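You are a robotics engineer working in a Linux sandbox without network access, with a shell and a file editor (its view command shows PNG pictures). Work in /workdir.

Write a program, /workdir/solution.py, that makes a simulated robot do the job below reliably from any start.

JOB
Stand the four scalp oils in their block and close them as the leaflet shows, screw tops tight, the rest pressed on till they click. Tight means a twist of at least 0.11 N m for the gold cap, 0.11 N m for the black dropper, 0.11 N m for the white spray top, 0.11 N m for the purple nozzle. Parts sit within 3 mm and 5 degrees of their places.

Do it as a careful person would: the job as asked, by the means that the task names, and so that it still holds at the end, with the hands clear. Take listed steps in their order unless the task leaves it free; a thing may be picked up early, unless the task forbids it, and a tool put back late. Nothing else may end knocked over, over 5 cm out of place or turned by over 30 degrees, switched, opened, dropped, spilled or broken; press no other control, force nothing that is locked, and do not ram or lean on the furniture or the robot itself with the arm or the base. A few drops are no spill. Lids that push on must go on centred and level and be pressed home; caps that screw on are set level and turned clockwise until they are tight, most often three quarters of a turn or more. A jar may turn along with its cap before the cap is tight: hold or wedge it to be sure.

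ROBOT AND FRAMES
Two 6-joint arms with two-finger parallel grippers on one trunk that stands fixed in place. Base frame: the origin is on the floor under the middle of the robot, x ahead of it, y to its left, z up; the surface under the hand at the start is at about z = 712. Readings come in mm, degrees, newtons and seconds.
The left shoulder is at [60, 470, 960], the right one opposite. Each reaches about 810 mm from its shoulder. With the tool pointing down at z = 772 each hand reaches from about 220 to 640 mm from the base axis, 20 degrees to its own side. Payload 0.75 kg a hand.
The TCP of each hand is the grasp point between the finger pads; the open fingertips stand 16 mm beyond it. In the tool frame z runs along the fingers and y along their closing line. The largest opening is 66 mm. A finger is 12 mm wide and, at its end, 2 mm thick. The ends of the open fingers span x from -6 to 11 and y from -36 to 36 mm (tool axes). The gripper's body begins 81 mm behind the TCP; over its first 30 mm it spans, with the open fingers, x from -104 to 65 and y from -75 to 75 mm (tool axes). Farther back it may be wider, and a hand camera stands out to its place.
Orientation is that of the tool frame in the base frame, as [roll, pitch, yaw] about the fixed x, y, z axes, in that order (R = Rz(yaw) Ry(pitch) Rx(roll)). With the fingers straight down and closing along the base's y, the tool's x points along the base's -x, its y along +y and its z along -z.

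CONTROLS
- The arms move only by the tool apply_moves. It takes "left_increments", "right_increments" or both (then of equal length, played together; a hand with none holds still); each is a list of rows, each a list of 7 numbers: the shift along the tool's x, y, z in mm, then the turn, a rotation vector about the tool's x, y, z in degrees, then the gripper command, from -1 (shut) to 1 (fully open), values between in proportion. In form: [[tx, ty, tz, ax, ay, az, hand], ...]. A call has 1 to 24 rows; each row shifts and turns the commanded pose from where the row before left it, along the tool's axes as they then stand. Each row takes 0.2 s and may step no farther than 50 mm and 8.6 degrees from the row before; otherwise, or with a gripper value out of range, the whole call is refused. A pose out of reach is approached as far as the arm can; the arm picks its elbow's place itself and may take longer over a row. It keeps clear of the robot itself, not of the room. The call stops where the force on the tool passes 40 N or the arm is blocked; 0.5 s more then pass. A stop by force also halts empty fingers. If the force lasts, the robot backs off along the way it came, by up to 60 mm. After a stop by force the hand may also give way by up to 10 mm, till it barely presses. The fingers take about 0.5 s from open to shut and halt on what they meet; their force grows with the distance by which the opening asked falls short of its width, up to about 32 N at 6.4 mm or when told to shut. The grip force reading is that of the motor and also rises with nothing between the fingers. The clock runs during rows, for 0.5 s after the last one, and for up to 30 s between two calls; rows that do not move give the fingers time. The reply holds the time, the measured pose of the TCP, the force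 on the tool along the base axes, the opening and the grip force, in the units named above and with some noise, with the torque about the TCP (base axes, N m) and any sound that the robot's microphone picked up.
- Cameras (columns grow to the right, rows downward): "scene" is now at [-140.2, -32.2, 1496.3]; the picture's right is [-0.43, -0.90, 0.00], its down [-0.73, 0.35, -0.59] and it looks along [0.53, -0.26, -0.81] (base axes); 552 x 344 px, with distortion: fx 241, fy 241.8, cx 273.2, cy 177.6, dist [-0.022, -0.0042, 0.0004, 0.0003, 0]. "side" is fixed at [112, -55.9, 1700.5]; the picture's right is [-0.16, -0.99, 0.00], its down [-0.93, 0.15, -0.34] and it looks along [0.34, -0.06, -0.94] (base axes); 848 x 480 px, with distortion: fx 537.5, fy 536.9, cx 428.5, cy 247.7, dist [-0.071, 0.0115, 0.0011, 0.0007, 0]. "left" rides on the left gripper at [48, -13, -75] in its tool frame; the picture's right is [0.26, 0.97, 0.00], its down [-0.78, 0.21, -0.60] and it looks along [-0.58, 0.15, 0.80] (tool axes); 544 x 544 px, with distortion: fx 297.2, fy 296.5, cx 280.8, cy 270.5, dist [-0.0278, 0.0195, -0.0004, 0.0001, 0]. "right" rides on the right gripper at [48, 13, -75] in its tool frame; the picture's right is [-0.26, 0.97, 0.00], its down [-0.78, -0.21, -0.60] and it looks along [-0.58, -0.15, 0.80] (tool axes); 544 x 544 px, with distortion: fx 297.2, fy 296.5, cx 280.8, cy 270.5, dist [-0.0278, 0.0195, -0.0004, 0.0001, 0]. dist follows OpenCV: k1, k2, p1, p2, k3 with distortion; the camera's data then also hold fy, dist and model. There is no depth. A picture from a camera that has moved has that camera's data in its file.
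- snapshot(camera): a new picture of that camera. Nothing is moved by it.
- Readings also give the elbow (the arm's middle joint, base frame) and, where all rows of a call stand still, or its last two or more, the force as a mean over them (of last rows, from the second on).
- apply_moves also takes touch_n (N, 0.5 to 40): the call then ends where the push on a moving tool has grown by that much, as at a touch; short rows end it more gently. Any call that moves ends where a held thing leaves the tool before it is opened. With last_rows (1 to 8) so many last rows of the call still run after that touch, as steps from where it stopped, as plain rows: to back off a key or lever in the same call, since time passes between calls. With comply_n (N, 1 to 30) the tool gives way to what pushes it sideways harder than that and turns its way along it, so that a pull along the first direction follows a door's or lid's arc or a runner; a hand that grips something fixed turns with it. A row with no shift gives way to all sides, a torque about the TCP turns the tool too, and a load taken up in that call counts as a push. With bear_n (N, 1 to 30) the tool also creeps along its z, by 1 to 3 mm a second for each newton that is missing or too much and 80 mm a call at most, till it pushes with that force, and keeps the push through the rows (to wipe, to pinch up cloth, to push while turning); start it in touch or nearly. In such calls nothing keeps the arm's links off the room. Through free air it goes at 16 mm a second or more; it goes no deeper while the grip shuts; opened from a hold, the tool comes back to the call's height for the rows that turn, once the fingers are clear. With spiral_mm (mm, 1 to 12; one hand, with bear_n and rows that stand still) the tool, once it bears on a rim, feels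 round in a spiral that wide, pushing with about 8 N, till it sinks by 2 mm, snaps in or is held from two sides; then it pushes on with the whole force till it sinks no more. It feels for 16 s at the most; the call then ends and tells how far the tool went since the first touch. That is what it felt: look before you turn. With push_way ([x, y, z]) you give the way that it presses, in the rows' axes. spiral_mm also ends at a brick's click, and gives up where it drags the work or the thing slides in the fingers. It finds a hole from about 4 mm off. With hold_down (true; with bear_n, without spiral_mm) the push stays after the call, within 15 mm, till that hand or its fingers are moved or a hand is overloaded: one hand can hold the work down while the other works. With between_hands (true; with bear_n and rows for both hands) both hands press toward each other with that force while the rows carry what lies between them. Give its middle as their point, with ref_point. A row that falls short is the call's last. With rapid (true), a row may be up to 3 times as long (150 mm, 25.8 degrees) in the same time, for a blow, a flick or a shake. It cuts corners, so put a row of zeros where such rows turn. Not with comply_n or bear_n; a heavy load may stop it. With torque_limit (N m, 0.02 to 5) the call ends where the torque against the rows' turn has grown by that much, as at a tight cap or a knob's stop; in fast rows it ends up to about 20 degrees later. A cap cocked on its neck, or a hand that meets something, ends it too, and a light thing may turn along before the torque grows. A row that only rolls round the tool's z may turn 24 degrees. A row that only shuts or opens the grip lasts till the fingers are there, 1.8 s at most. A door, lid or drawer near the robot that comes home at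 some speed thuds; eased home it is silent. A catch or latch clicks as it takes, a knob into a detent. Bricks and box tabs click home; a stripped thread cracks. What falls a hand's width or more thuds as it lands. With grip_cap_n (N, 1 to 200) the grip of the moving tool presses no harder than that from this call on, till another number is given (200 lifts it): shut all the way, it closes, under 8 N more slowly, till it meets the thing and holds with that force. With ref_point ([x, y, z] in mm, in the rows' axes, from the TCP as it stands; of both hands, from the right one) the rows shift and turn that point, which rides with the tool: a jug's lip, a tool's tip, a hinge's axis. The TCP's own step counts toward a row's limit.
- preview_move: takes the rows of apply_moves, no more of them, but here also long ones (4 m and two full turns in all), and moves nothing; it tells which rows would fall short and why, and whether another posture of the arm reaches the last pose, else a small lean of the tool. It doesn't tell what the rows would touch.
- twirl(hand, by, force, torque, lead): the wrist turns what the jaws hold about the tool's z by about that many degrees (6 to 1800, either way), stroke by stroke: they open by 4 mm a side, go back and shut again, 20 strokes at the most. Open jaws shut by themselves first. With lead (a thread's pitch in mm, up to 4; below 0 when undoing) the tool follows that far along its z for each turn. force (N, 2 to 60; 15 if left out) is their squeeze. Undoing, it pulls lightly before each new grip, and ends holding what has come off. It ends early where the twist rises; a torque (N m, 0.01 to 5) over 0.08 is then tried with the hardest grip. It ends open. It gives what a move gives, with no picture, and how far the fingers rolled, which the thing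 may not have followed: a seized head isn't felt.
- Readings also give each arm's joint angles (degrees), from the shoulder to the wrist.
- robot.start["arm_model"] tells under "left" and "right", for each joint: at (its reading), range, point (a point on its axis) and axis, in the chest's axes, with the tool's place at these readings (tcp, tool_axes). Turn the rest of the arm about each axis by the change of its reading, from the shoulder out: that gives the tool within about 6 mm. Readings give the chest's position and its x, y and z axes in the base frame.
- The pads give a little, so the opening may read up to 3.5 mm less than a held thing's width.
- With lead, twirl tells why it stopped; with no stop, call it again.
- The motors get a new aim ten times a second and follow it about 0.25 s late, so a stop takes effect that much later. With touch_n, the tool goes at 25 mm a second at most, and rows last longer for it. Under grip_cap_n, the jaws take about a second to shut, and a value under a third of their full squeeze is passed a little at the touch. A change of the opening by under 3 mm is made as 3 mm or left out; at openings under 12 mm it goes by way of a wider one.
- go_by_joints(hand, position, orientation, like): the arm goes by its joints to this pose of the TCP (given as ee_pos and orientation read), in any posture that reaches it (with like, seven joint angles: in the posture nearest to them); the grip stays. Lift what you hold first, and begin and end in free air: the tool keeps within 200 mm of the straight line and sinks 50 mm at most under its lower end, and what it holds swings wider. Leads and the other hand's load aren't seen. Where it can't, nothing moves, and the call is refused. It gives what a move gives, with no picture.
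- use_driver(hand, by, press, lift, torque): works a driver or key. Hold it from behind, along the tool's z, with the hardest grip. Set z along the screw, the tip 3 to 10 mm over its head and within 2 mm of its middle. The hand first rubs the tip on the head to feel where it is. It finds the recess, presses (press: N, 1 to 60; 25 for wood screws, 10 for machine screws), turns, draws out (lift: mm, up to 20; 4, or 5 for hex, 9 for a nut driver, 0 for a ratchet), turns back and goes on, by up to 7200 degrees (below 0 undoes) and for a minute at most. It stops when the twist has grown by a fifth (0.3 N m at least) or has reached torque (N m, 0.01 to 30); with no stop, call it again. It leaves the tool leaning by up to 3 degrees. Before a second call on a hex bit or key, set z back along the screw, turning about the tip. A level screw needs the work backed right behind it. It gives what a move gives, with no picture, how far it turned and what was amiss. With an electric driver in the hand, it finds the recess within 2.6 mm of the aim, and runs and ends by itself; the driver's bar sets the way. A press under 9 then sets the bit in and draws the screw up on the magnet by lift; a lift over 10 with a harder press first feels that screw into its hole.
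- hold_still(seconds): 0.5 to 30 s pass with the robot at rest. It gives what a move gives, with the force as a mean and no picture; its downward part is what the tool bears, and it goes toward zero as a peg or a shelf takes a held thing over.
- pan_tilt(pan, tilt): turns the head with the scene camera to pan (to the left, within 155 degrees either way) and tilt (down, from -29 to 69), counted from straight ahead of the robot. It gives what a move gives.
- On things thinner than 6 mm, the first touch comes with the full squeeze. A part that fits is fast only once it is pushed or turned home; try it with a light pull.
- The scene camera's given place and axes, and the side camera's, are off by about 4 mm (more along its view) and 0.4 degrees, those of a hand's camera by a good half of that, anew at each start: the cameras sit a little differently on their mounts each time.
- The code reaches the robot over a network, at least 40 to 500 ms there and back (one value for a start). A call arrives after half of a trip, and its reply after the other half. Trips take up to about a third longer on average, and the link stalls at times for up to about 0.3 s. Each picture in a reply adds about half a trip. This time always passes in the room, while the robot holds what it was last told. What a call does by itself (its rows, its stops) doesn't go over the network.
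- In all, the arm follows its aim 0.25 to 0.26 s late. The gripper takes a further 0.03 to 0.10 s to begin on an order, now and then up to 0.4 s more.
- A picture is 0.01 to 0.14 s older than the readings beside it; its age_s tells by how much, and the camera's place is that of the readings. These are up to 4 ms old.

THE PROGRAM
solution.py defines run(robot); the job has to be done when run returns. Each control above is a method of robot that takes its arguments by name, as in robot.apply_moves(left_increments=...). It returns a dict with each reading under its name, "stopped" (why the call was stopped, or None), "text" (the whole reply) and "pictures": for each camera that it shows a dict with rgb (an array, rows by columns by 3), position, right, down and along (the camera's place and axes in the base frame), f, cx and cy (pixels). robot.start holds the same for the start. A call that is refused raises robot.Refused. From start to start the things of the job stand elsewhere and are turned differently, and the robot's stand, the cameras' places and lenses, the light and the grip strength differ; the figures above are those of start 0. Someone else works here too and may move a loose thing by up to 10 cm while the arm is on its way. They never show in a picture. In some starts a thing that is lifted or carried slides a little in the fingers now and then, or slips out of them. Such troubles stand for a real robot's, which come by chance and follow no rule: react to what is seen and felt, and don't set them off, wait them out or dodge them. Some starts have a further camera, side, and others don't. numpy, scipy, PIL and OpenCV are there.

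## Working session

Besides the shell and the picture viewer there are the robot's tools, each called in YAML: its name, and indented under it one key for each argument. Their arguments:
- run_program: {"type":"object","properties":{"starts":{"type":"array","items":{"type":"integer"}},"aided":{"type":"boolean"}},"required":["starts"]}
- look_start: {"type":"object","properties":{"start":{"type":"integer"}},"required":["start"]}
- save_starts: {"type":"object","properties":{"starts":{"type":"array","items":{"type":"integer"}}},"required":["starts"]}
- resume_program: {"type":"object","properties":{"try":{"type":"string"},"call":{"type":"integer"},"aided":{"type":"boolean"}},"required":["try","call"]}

Start 0 reads:
time_s: 0.0
left_ee_pos: [347.1, 60.1, 1030.6]
left_orientation: [179.2, -0.6, 179.8]
left_ft_force: [0.6, 0.4, -0.2]
left_torque: [-0.01, 0.01, -0.02]
left_finger_gap: 66.0
left_grip_force: 0.0
left_joint angles: [54.9, 31.5, 0.0, 49.7, 0.1, 99.8, 54.7]
left_elbow: [178.8, 300.1, 1184.9]
right_ee_pos: [422.0, -303.5, 1059.9]
right_orientation: [-179.6, -0.8, -179.9]
right_ft_force: [0.1, -0.2, -0.8]
right_torque: [0.01, -0.02, 0.01]
right_finger_gap: 66.0
right_grip_force: 0.1
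right_joint angles: [24.7, 8.2, 0.0, 79.7, 0.0, 93.0, 24.6]
right_elbow: [152.2, -427.9, 1248.1]
chest position: [0.1, 0.1, 960.1]
chest axes: [[1.0, 0.0, 0.0], [0.0, 1.0, 0.0], [0.0, 0.0, 1.0]]
head pan, tilt: [-25.7, 53.7]
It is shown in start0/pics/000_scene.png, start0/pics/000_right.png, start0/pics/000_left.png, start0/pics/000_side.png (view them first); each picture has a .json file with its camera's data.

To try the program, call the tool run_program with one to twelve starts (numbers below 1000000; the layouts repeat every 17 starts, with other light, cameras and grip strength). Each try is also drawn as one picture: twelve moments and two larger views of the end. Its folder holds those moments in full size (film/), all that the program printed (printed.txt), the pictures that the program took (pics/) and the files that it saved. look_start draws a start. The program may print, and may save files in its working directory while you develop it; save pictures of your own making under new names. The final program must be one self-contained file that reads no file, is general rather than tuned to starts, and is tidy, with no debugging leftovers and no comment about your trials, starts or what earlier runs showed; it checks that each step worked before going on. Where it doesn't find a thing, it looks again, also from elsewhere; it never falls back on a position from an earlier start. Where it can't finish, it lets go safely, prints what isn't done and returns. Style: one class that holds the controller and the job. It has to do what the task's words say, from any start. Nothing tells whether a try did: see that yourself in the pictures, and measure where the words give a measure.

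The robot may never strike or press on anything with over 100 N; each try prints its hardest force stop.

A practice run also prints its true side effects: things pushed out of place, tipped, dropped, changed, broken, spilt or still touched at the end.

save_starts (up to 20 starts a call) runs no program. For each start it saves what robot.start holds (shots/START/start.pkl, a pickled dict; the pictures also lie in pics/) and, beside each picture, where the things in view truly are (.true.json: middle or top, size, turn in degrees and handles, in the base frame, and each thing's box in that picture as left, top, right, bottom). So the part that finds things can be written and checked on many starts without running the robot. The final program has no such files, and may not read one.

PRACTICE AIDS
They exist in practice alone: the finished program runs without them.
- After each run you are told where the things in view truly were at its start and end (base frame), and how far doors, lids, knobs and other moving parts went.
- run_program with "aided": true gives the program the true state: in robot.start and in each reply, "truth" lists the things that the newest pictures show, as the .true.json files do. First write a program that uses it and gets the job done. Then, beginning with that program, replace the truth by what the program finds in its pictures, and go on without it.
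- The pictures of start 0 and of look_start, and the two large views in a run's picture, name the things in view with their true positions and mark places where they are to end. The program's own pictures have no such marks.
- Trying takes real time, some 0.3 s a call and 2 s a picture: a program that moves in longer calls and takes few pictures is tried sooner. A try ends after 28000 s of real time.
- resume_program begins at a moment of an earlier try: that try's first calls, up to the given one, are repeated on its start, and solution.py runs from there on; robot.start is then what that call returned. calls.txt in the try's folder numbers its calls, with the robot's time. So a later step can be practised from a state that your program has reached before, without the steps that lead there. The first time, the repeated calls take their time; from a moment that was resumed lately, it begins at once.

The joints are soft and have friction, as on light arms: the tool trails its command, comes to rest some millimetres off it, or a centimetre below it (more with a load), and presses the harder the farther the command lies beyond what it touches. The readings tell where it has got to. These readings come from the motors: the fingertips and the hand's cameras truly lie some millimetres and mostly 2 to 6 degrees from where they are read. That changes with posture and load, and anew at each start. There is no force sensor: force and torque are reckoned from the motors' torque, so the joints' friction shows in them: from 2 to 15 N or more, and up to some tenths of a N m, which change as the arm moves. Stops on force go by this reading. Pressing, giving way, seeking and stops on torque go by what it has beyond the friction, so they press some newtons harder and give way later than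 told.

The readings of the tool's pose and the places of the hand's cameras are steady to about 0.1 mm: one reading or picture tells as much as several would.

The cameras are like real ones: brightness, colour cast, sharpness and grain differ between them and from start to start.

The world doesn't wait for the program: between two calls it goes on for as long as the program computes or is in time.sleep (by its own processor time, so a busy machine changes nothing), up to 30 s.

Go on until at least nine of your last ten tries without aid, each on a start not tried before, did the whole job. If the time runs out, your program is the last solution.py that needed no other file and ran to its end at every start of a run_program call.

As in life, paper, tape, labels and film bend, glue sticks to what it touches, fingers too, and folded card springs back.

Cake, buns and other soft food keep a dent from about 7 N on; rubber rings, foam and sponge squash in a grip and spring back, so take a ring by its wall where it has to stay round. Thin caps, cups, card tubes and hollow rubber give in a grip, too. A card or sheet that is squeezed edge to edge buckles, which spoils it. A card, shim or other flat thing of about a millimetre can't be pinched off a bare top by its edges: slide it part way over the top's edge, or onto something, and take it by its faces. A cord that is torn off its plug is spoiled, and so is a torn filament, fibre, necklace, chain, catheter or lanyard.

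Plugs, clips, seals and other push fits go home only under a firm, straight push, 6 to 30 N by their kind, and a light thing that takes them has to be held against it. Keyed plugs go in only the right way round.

```bash
cd /workdir; ls -laR . | head -50; for f in start0/pics/*.json; do echo $f; cat $f; echo; done; nproc; free -g; python3 -V; pip list 2>/dev/null
```

```text
.:
total 16
drwxr-xr-x  4 agent agent 4096 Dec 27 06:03 .
drwxr-xr-x 22 root  root  4096 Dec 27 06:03 ..
drwxr-xr-x  2 agent agent 4096 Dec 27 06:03 pics
drwxr-xr-x  3 agent agent 4096 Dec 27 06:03 start0

./pics:
total 8
drwxr-xr-x 2 agent agent 4096 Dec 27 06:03 .
drwxr-xr-x 4 agent agent 4096 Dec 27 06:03 ..

./start0:
total 12
drwxr-xr-x 3 agent agent 4096 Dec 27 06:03 .
drwxr-xr-x 4 agent agent 4096 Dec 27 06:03 ..
drwxr-xr-x 2 agent agent 4096 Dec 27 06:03 pics

./start0/pics:
total 1680
drwxr-xr-x 2 agent agent   4096 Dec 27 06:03 .
drwxr-xr-x 3 agent agent   4096 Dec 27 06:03 ..
-rw-r--r-- 1 agent agent    274 Jan  1  1970 000_left.json
-rw-r--r-- 1 agent agent 466552 Jan  1  1970 000_left.png
-rw-r--r-- 1 agent agent    277 Jan  1  1970 000_right.json
-rw-r--r-- 1 agent agent 432050 Jan  1  1970 000_right.png
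-rw-r--r-- 1 agent agent    276 Jan  1  1970 000_scene.json
-rw-r--r-- 1 agent agent 288646 Jan  1  1970 000_scene.png
-rw-r--r-- 1 agent agent    274 Jan  1  1970 000_side.json
-rw-r--r-- 1 agent agent 503090 Jan  1  1970 000_side.png
start0/pics/000_left.json
{"position": [301.0, 46.4, 1106.2], "right": [-0.2521, 0.9675, 0.0174], "down": [0.7825, 0.1933, 0.5918], "along": [0.5693, 0.1629, -0.8059], "f": 297.2, "cx": 280.8, "cy": 270.5, "fy": 296.5, "dist": [-0.0278, 0.0195, -0.0004, 0.0001, 0], "model": "radial", "age_s": 0.028}
start0/pics/000_right.json
{"position": [375.0, -290.3, 1136.2], "right": [0.2547, 0.967, -0.0077], "down": [0.7838, -0.2018, 0.5873], "along": [0.5664, -0.1556, -0.8094], "f": 297.2, "cx": 280.8, "cy": 270.5, "fy": 296.5, "dist": [-0.0278, 0.0195, -0.0004, 0.0001, 0], "model": "radial", "age_s": 0.049}
start0/pics/000_scene.json
{"position": [-140.2, -32.2, 1496.3], "right": [-0.4335, -0.9012, 0.0], "down": [-0.7261, 0.3493, -0.5923], "along": [0.5337, -0.2567, -0.8057], "f": 241.0, "cx": 273.2, "cy": 177.6, "fy": 241.8, "dist": [-0.022, -0.0042, 0.0004, 0.0003, 0], "model": "radial", "age_s": 0.024}
start0/pics/000_side.json
{"position": [112.0, -55.9, 1700.5], "right": [-0.1642, -0.9864, 0.0], "down": [-0.9271, 0.1543, -0.3417], "along": [0.3371, -0.0561, -0.9398], "f": 537.5, "cx": 428.5, "cy": 247.7, "fy": 536.9, "dist": [-0.071, 0.0115, 0.0011, 0.0007, 0], "model": "radial", "age_s": 0.102}
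2
               total        used        free      shared  buff/cache   available
Mem:               3           0           3           0           0           3
Swap:              0           0           0
Python 3.13.15
```

View /workdir/start0/pics/000_scene.png

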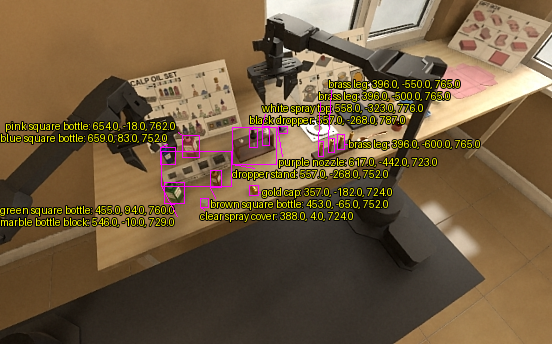

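View /workdir/start0/pics/000_right.png

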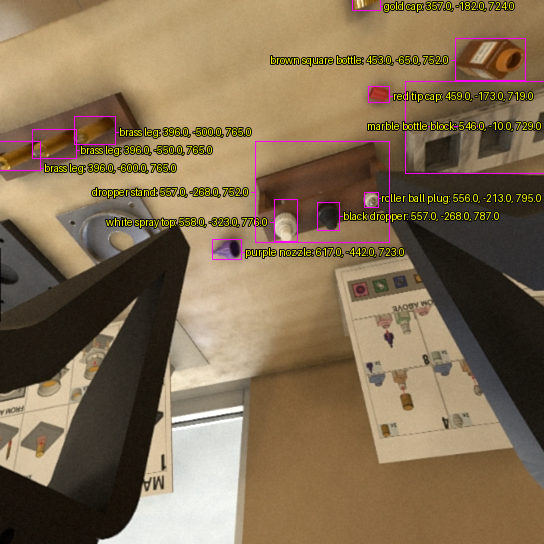

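View /workdir/start0/pics/000_left.png

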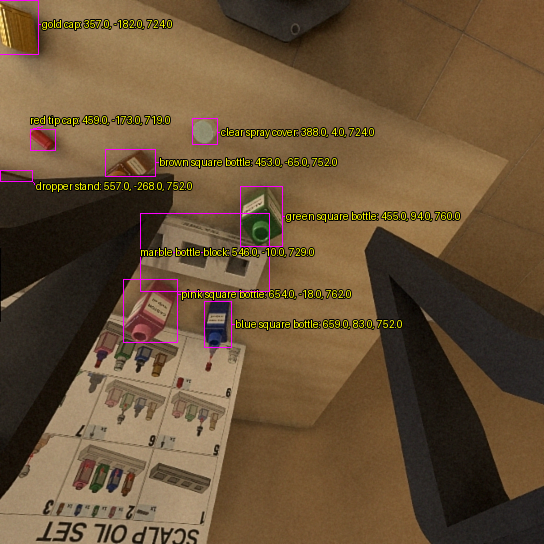

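View /workdir/start0/pics/000_side.png

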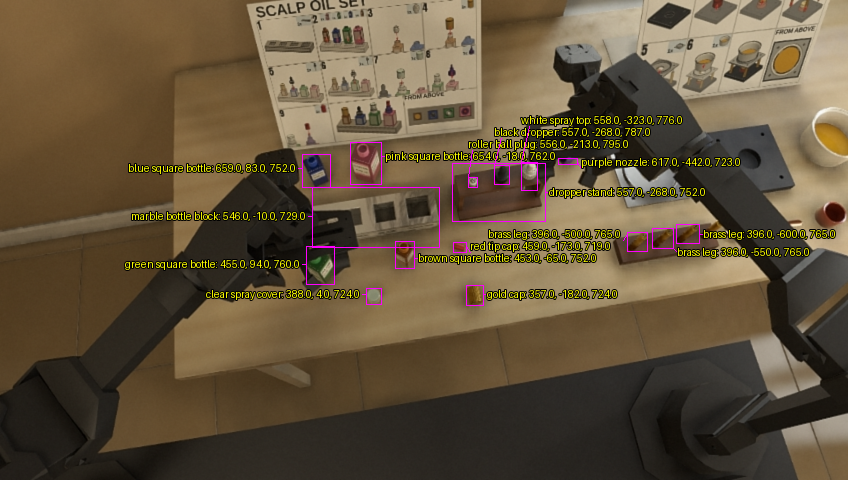

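save_starts:
  starts: [0,1,2,3,4,5,6,7,8,9,10,11,12,13,14,15,16]

```text
shots/0: start.pkl, pics/000_scene.true.json, pics/000_right.true.json, pics/000_left.true.json, pics/000_side.true.json
shots/1: start.pkl, pics/000_scene.true.json, pics/000_right.true.json, pics/000_left.true.json, pics/000_side.true.json
shots/2: start.pkl, pics/000_scene.true.json, pics/000_right.true.json, pics/000_left.true.json, pics/000_side.true.json
shots/3: start.pkl, pics/000_scene.true.json, pics/000_right.true.json, pics/000_left.true.json, pics/000_side.true.json
shots/4: start.pkl, pics/000_scene.true.json, pics/000_right.true.json, pics/000_left.true.json, pics/000_side.true.json
shots/5: start.pkl, pics/000_scene.true.json, pics/000_right.true.json, pics/000_left.true.json, pics/000_side.true.json
shots/6: start.pkl, pics/000_scene.true.json, pics/000_right.true.json, pics/000_left.true.json, pics/000_side.true.json
shots/7: start.pkl, pics/000_scene.true.json, pics/000_right.true.json, pics/000_left.true.json, pics/000_side.true.json
shots/8: start.pkl, pics/000_scene.true.json, pics/000_right.true.json, pics/000_left.true.json, pics/000_side.true.json
shots/9: start.pkl, pics/000_scene.true.json, pics/000_right.true.json, pics/000_left.true.json, pics/000_side.true.json
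shots/10: start.pkl, pics/000_scene.true.json, pics/000_right.true.json, pics/000_left.true.json, pics/000_side.true.json
shots/11: start.pkl, pics/000_scene.true.json, pics/000_right.true.json, pics/000_left.true.json, pics/000_side.true.json
shots/12: start.pkl, pics/000_scene.true.json, pics/000_right.true.json, pics/000_left.true.json, pics/000_side.true.json
shots/13: start.pkl, pics/000_scene.true.json, pics/000_right.true.json, pics/000_left.true.json, pics/000_side.true.json
shots/14: start.pkl, pics/000_scene.true.json, pics/000_right.true.json, pics/000_left.true.json, pics/000_side.true.json
shots/15: start.pkl, pics/000_scene.true.json, pics/000_right.true.json, pics/000_left.true.json, pics/000_side.true.json
shots/16: start.pkl, pics/000_scene.true.json, pics/000_right.true.json, pics/000_left.true.json, pics/000_side.true.json
```

```bash
cd /workdir; ls -R shots/0; python3 -c "
import pickle,json
s=pickle.load(open('shots/0/start.pkl','rb'))
for k,v in s.items():
    if k=='pictures':
        for c,p in v.items(): print(c,{a:(b if a!='rgb' else b.shape) for a,b in p.items()})
    else: print(k,':',v)
"; cat shots/0/pics/000_side.true.json; python3 -c "import numpy,scipy,cv2,PIL;print(numpy.__version__,scipy.__version__,cv2.__version__,PIL.__version__)"; python3 -c "import matplotlib" ; python3 -c "import sklearn"; python3 -c "import torch"; which gcc g++ cc
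```

```text
shots/0:
pics
start.pkl

shots/0/pics:
000_left.json
000_left.png
000_left.true.json
000_right.json
000_right.png
000_right.true.json
000_scene.json
000_scene.png
000_scene.true.json
000_side.json
000_side.png
000_side.true.json
stopped : None
text : time_s: 0.0
left_ee_pos: [347.1, 60.1, 1030.6]
left_orientation: [179.2, -0.6, 179.8]
left_ft_force: [0.6, 0.4, -0.2]
left_torque: [-0.01, 0.01, -0.02]
left_finger_gap: 66.0
left_grip_force: 0.0
left_joint angles: [54.9, 31.5, 0.0, 49.7, 0.1, 99.8, 54.7]
left_elbow: [178.8, 300.1, 1184.9]
right_ee_pos: [422.0, -303.5, 1059.9]
right_orientation: [-179.6, -0.8, -179.9]
right_ft_force: [0.1, -0.2, -0.8]
right_torque: [0.01, -0.02, 0.01]
right_finger_gap: 66.0
right_grip_force: 0.1
right_joint angles: [24.7, 8.2, 0.0, 79.7, 0.0, 93.0, 24.6]
right_elbow: [152.2, -427.9, 1248.1]
chest position: [0.1, 0.1, 960.1]
chest axes: [[1.0, 0.0, 0.0], [0.0, 1.0, 0.0], [0.0, 0.0, 1.0]]
head pan, tilt: [-25.7, 53.7]
time_s : 0.0
left_ee_pos : [347.1, 60.1, 1030.6]
left_orientation : [179.2, -0.6, 179.8]
left_ft_force : [0.6, 0.4, -0.2]
left_torque : [-0.01, 0.01, -0.02]
left_finger_gap : 66.0
left_grip_force : 0.0
left_joint angles : [54.9, 31.5, 0.0, 49.7, 0.1, 99.8, 54.7]
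left_elbow : [178.8, 300.1, 1184.9]
right_ee_pos : [422.0, -303.5, 1059.9]
right_orientation : [-179.6, -0.8, -179.9]
right_ft_force : [0.1, -0.2, -0.8]
right_torque : [0.01, -0.02, 0.01]
right_finger_gap : 66.0
right_grip_force : 0.1
right_joint angles : [24.7, 8.2, 0.0, 79.7, 0.0, 93.0, 24.6]
right_elbow : [152.2, -427.9, 1248.1]
chest position : [0.1, 0.1, 960.1]
chest axes : [[1.0, 0.0, 0.0], [0.0, 1.0, 0.0], [0.0, 0.0, 1.0]]
head pan, tilt : [-25.7, 53.7]
scene {'position': array([-140.2,  -32.2, 1496.3]), 'right': array([-0.4335, -0.9012,  0.    ]), 'down': array([-0.7261,  0.3493, -0.5923]), 'along': array([ 0.5337, -0.2567, -0.8057]), 'f': 241.0, 'cx': 273.2, 'cy': 177.6, 'fy': 241.8, 'dist': array([-0.022 , -0.0042,  0.0004,  0.0003,  0.    ]), 'model': 'radial', 'age_s': 0.024, 'rgb': (344, 552, 3)}
right {'position': array([ 375. , -290.3, 1136.2]), 'right': array([ 0.2547,  0.967 , -0.0077]), 'down': array([ 0.7838, -0.2018,  0.5873]), 'along': array([ 0.5664, -0.1556, -0.8094]), 'f': 297.2, 'cx': 280.8, 'cy': 270.5, 'fy': 296.5, 'dist': array([-0.0278,  0.0195, -0.0004,  0.0001,  0.    ]), 'model': 'radial', 'age_s': 0.049, 'rgb': (544, 544, 3)}
left {'position': array([ 301. ,   46.4, 1106.2]), 'right': array([-0.2521,  0.9675,  0.0174]), 'down': array([0.7825, 0.1933, 0.5918]), 'along': array([ 0.5693,  0.1629, -0.8059]), 'f': 297.2, 'cx': 280.8, 'cy': 270.5, 'fy': 296.5, 'dist': array([-0.0278,  0.0195, -0.0004,  0.0001,  0.    ]), 'model': 'radial', 'age_s': 0.028, 'rgb': (544, 544, 3)}
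side {'position': array([ 112. ,  -55.9, 1700.5]), 'right': array([-0.1642, -0.9864,  0.    ]), 'down': array([-0.9271,  0.1543, -0.3417]), 'along': array([ 0.3371, -0.0561, -0.9398]), 'f': 537.5, 'cx': 428.5, 'cy': 247.7, 'fy': 536.9, 'dist': array([-0.071 ,  0.0115,  0.0011,  0.0007,  0.    ]), 'model': 'radial', 'age_s': 0.102, 'rgb': (480, 848, 3)}
arm_model : {'left': {'at': [54.95, 31.5, 0.0, 49.74, 0.1, 99.78, 54.7], 'range': [[-175.0, 175.0], [-104.0, 70.0], [0.0, 0.0], [2.0, 178.0], [-175.0, 175.0], [-105.0, 126.0], [-175.0, 175.0]], 'point': [[60.0, 470.0, -48.1], [60.0, 470.0, 0.0], [60.0, 470.0, 0.0], [179.2, 300.1, 224.7], [292.7, 138.3, 255.2], [349.5, 57.4, 270.4], [348.2, 58.8, 165.7]], 'axis': [[0.0, 0.0, -1.0], [0.8186, 0.5743, 0.0], [0.0, 0.0, 0.0], [0.8186, 0.5743, 0.0], [-0.5676, 0.8091, -0.1524], [0.8188, 0.5741, -0.0018], [0.0116, -0.0134, 0.9998]], 'slides': [False, False, False, False, False, False, False], 'tcp': [347.2, 60.1, 70.7], 'tool_axes': [[-0.9999, 0.0037, 0.0109], [0.0039, 0.9999, 0.0134], [-0.0108, 0.0134, -0.9999]]}, 'right': {'at': [24.68, 8.18, 0.0, 79.68, 0.02, 93.04, 24.56], 'range': [[-175.0, 175.0], [-104.0, 70.0], [0.0, 0.0], [2.0, 178.0], [-175.0, 175.0], [-105.0, 126.0], [-175.0, 175.0]], 'point': [[60.0, -470.0, -48.0], [60.0, -470.0, 0.0], [60.0, -470.0, 0.0], [152.3, -427.6, 288.5], [333.9, -344.1, 296.0], [424.7, -302.4, 299.7], [423.2, -303.0, 195.0]], 'axis': [[0.0, 0.0, 1.0], [-0.4176, 0.9086, 0.0], [0.0, 0.0, 0.0], [-0.4176, 0.9086, 0.0], [0.908, 0.4173, 0.0374], [-0.4176, 0.9086, 0.0004], [-0.0144, -0.0062, -0.9999]], 'slides': [False, False, False, False, False, False, False], 'tcp': [421.9, -303.6, 100.0], 'tool_axes': [[-0.9999, -0.0014, 0.0136], [-0.0015, 1.0, -0.0062], [-0.0136, -0.0062, -0.9999]]}}
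{"time_s": 0.0, "things": [{"name": "brown square bottle", "centre": [453.0, -65.0, 752.0], "size": [27.0, 27.0, 80.0], "yaw": 140.0, "tilt": 0, "foot_top_z": [712.0, 792.0], "box": [395, 241, 414, 268]}, {"name": "blue square bottle", "centre": [659.0, 83.0, 752.0], "size": [34.0, 34.0, 80.0], "yaw": -73.0, "tilt": 0, "foot_top_z": [712.0, 792.0], "box": [302, 154, 330, 187]}, {"name": "green square bottle", "centre": [455.0, 94.0, 760.0], "size": [38.0, 38.0, 96.0], "yaw": 139.0, "tilt": 0, "foot_top_z": [712.0, 808.0], "box": [306, 246, 334, 284]}, {"name": "pink square bottle", "centre": [654.0, -18.0, 762.0], "size": [42.0, 42.0, 100.0], "yaw": -118.0, "tilt": 0, "foot_top_z": [712.0, 812.0], "box": [350, 142, 381, 184]}, {"name": "roller ball plug", "centre": [556.0, -213.0, 795.0], "size": [16.0, 16.0, 22.0], "yaw": 1.0, "tilt": 0, "foot_top_z": [784.0, 806.0], "box": [468, 177, 477, 187]}, {"name": "gold cap", "centre": [357.0, -182.0, 724.0], "size": [26.0, 25.0, 32.0], "yaw": -89.0, "tilt": 89, "foot_top_z": [712.0, 737.0], "box": [466, 285, 483, 305]}, {"name": "black dropper", "centre": [557.0, -268.0, 787.0], "size": [26.0, 25.0, 98.0], "yaw": 1.0, "tilt": 0, "foot_top_z": [738.0, 835.0], "box": [494, 165, 509, 184]}, {"name": "white spray top", "centre": [558.0, -323.0, 776.0], "size": [28.0, 27.0, 105.0], "yaw": 1.0, "tilt": 0, "foot_top_z": [724.0, 828.0], "box": [521, 162, 537, 190]}, {"name": "clear spray cover", "centre": [388.0, 4.0, 724.0], "size": [24.0, 23.0, 25.0], "yaw": -151.0, "tilt": 0, "foot_top_z": [712.0, 737.0], "box": [366, 288, 381, 304]}, {"name": "purple nozzle", "centre": [617.0, -442.0, 723.0], "size": [30.0, 29.0, 48.0], "yaw": 8.0, "tilt": 110, "foot_top_z": [700.0, 745.0], "box": [558, 158, 577, 164]}, {"name": "red tip cap", "centre":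 [459.0, -173.0, 719.0], "size": [14.0, 13.0, 21.0], "yaw": 151.0, "tilt": 89, "foot_top_z": [712.0, 725.0], "box": [453, 242, 466, 252]}, {"name": "dropper stand", "centre": [557.0, -268.0, 752.0], "size": [170.0, 80.0, 80.0], "yaw": -89.0, "tilt": 0, "foot_top_z": [712.0, 792.0], "box": [452, 163, 545, 221]}, {"name": "brass leg", "centre": [396.0, -500.0, 765.0], "size": [14.0, 14.0, 89.0], "yaw": 0.0, "tilt": 0, "foot_top_z": [721.0, 810.0], "box": [627, 232, 647, 251]}, {"name": "marble bottle block", "centre": [546.0, -10.0, 729.0], "size": [264.0, 72.0, 34.0], "yaw": -90.0, "tilt": 0, "foot_top_z": [712.0, 746.0], "box": [312, 187, 439, 247]}, {"name": "brass leg", "centre": [396.0, -550.0, 765.0], "size": [14.0, 14.0, 89.0], "yaw": 0.0, "tilt": 0, "foot_top_z": [721.0, 810.0], "box": [652, 228, 673, 248]}, {"name": "brass leg", "centre": [396.0, -600.0, 765.0], "size": [14.0, 14.0, 89.0], "yaw": 0.0, "tilt": 0, "foot_top_z": [721.0, 810.0], "box": [676, 224, 699, 243]}]}2.3.5 1.16.1 4.12.0 12.3.0Traceback (most recent call last):
  File "<string>", line 1, in <module>
    import matplotlib
ModuleNotFoundError: No module named 'matplotlib'
Traceback (most recent call last):
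  File "<string>", line 1, in <module>
    import sklearn
ModuleNotFoundError: No module named 'sklearn'
Traceback (most recent call last):
  File "<string>", line 1, in <module>
    import torch
ModuleNotFoundError: No module named 'torch'
which: no gcc in (/usr/local/sbin:/usr/local/bin:/usr/sbin:/usr/bin:/sbin:/bin)
which: no g++ in (/usr/local/sbin:/usr/local/bin:/usr/sbin:/usr/bin:/sbin:/bin)
which: no cc in (/usr/local/sbin:/usr/local/bin:/usr/sbin:/usr/bin:/sbin:/bin)
```

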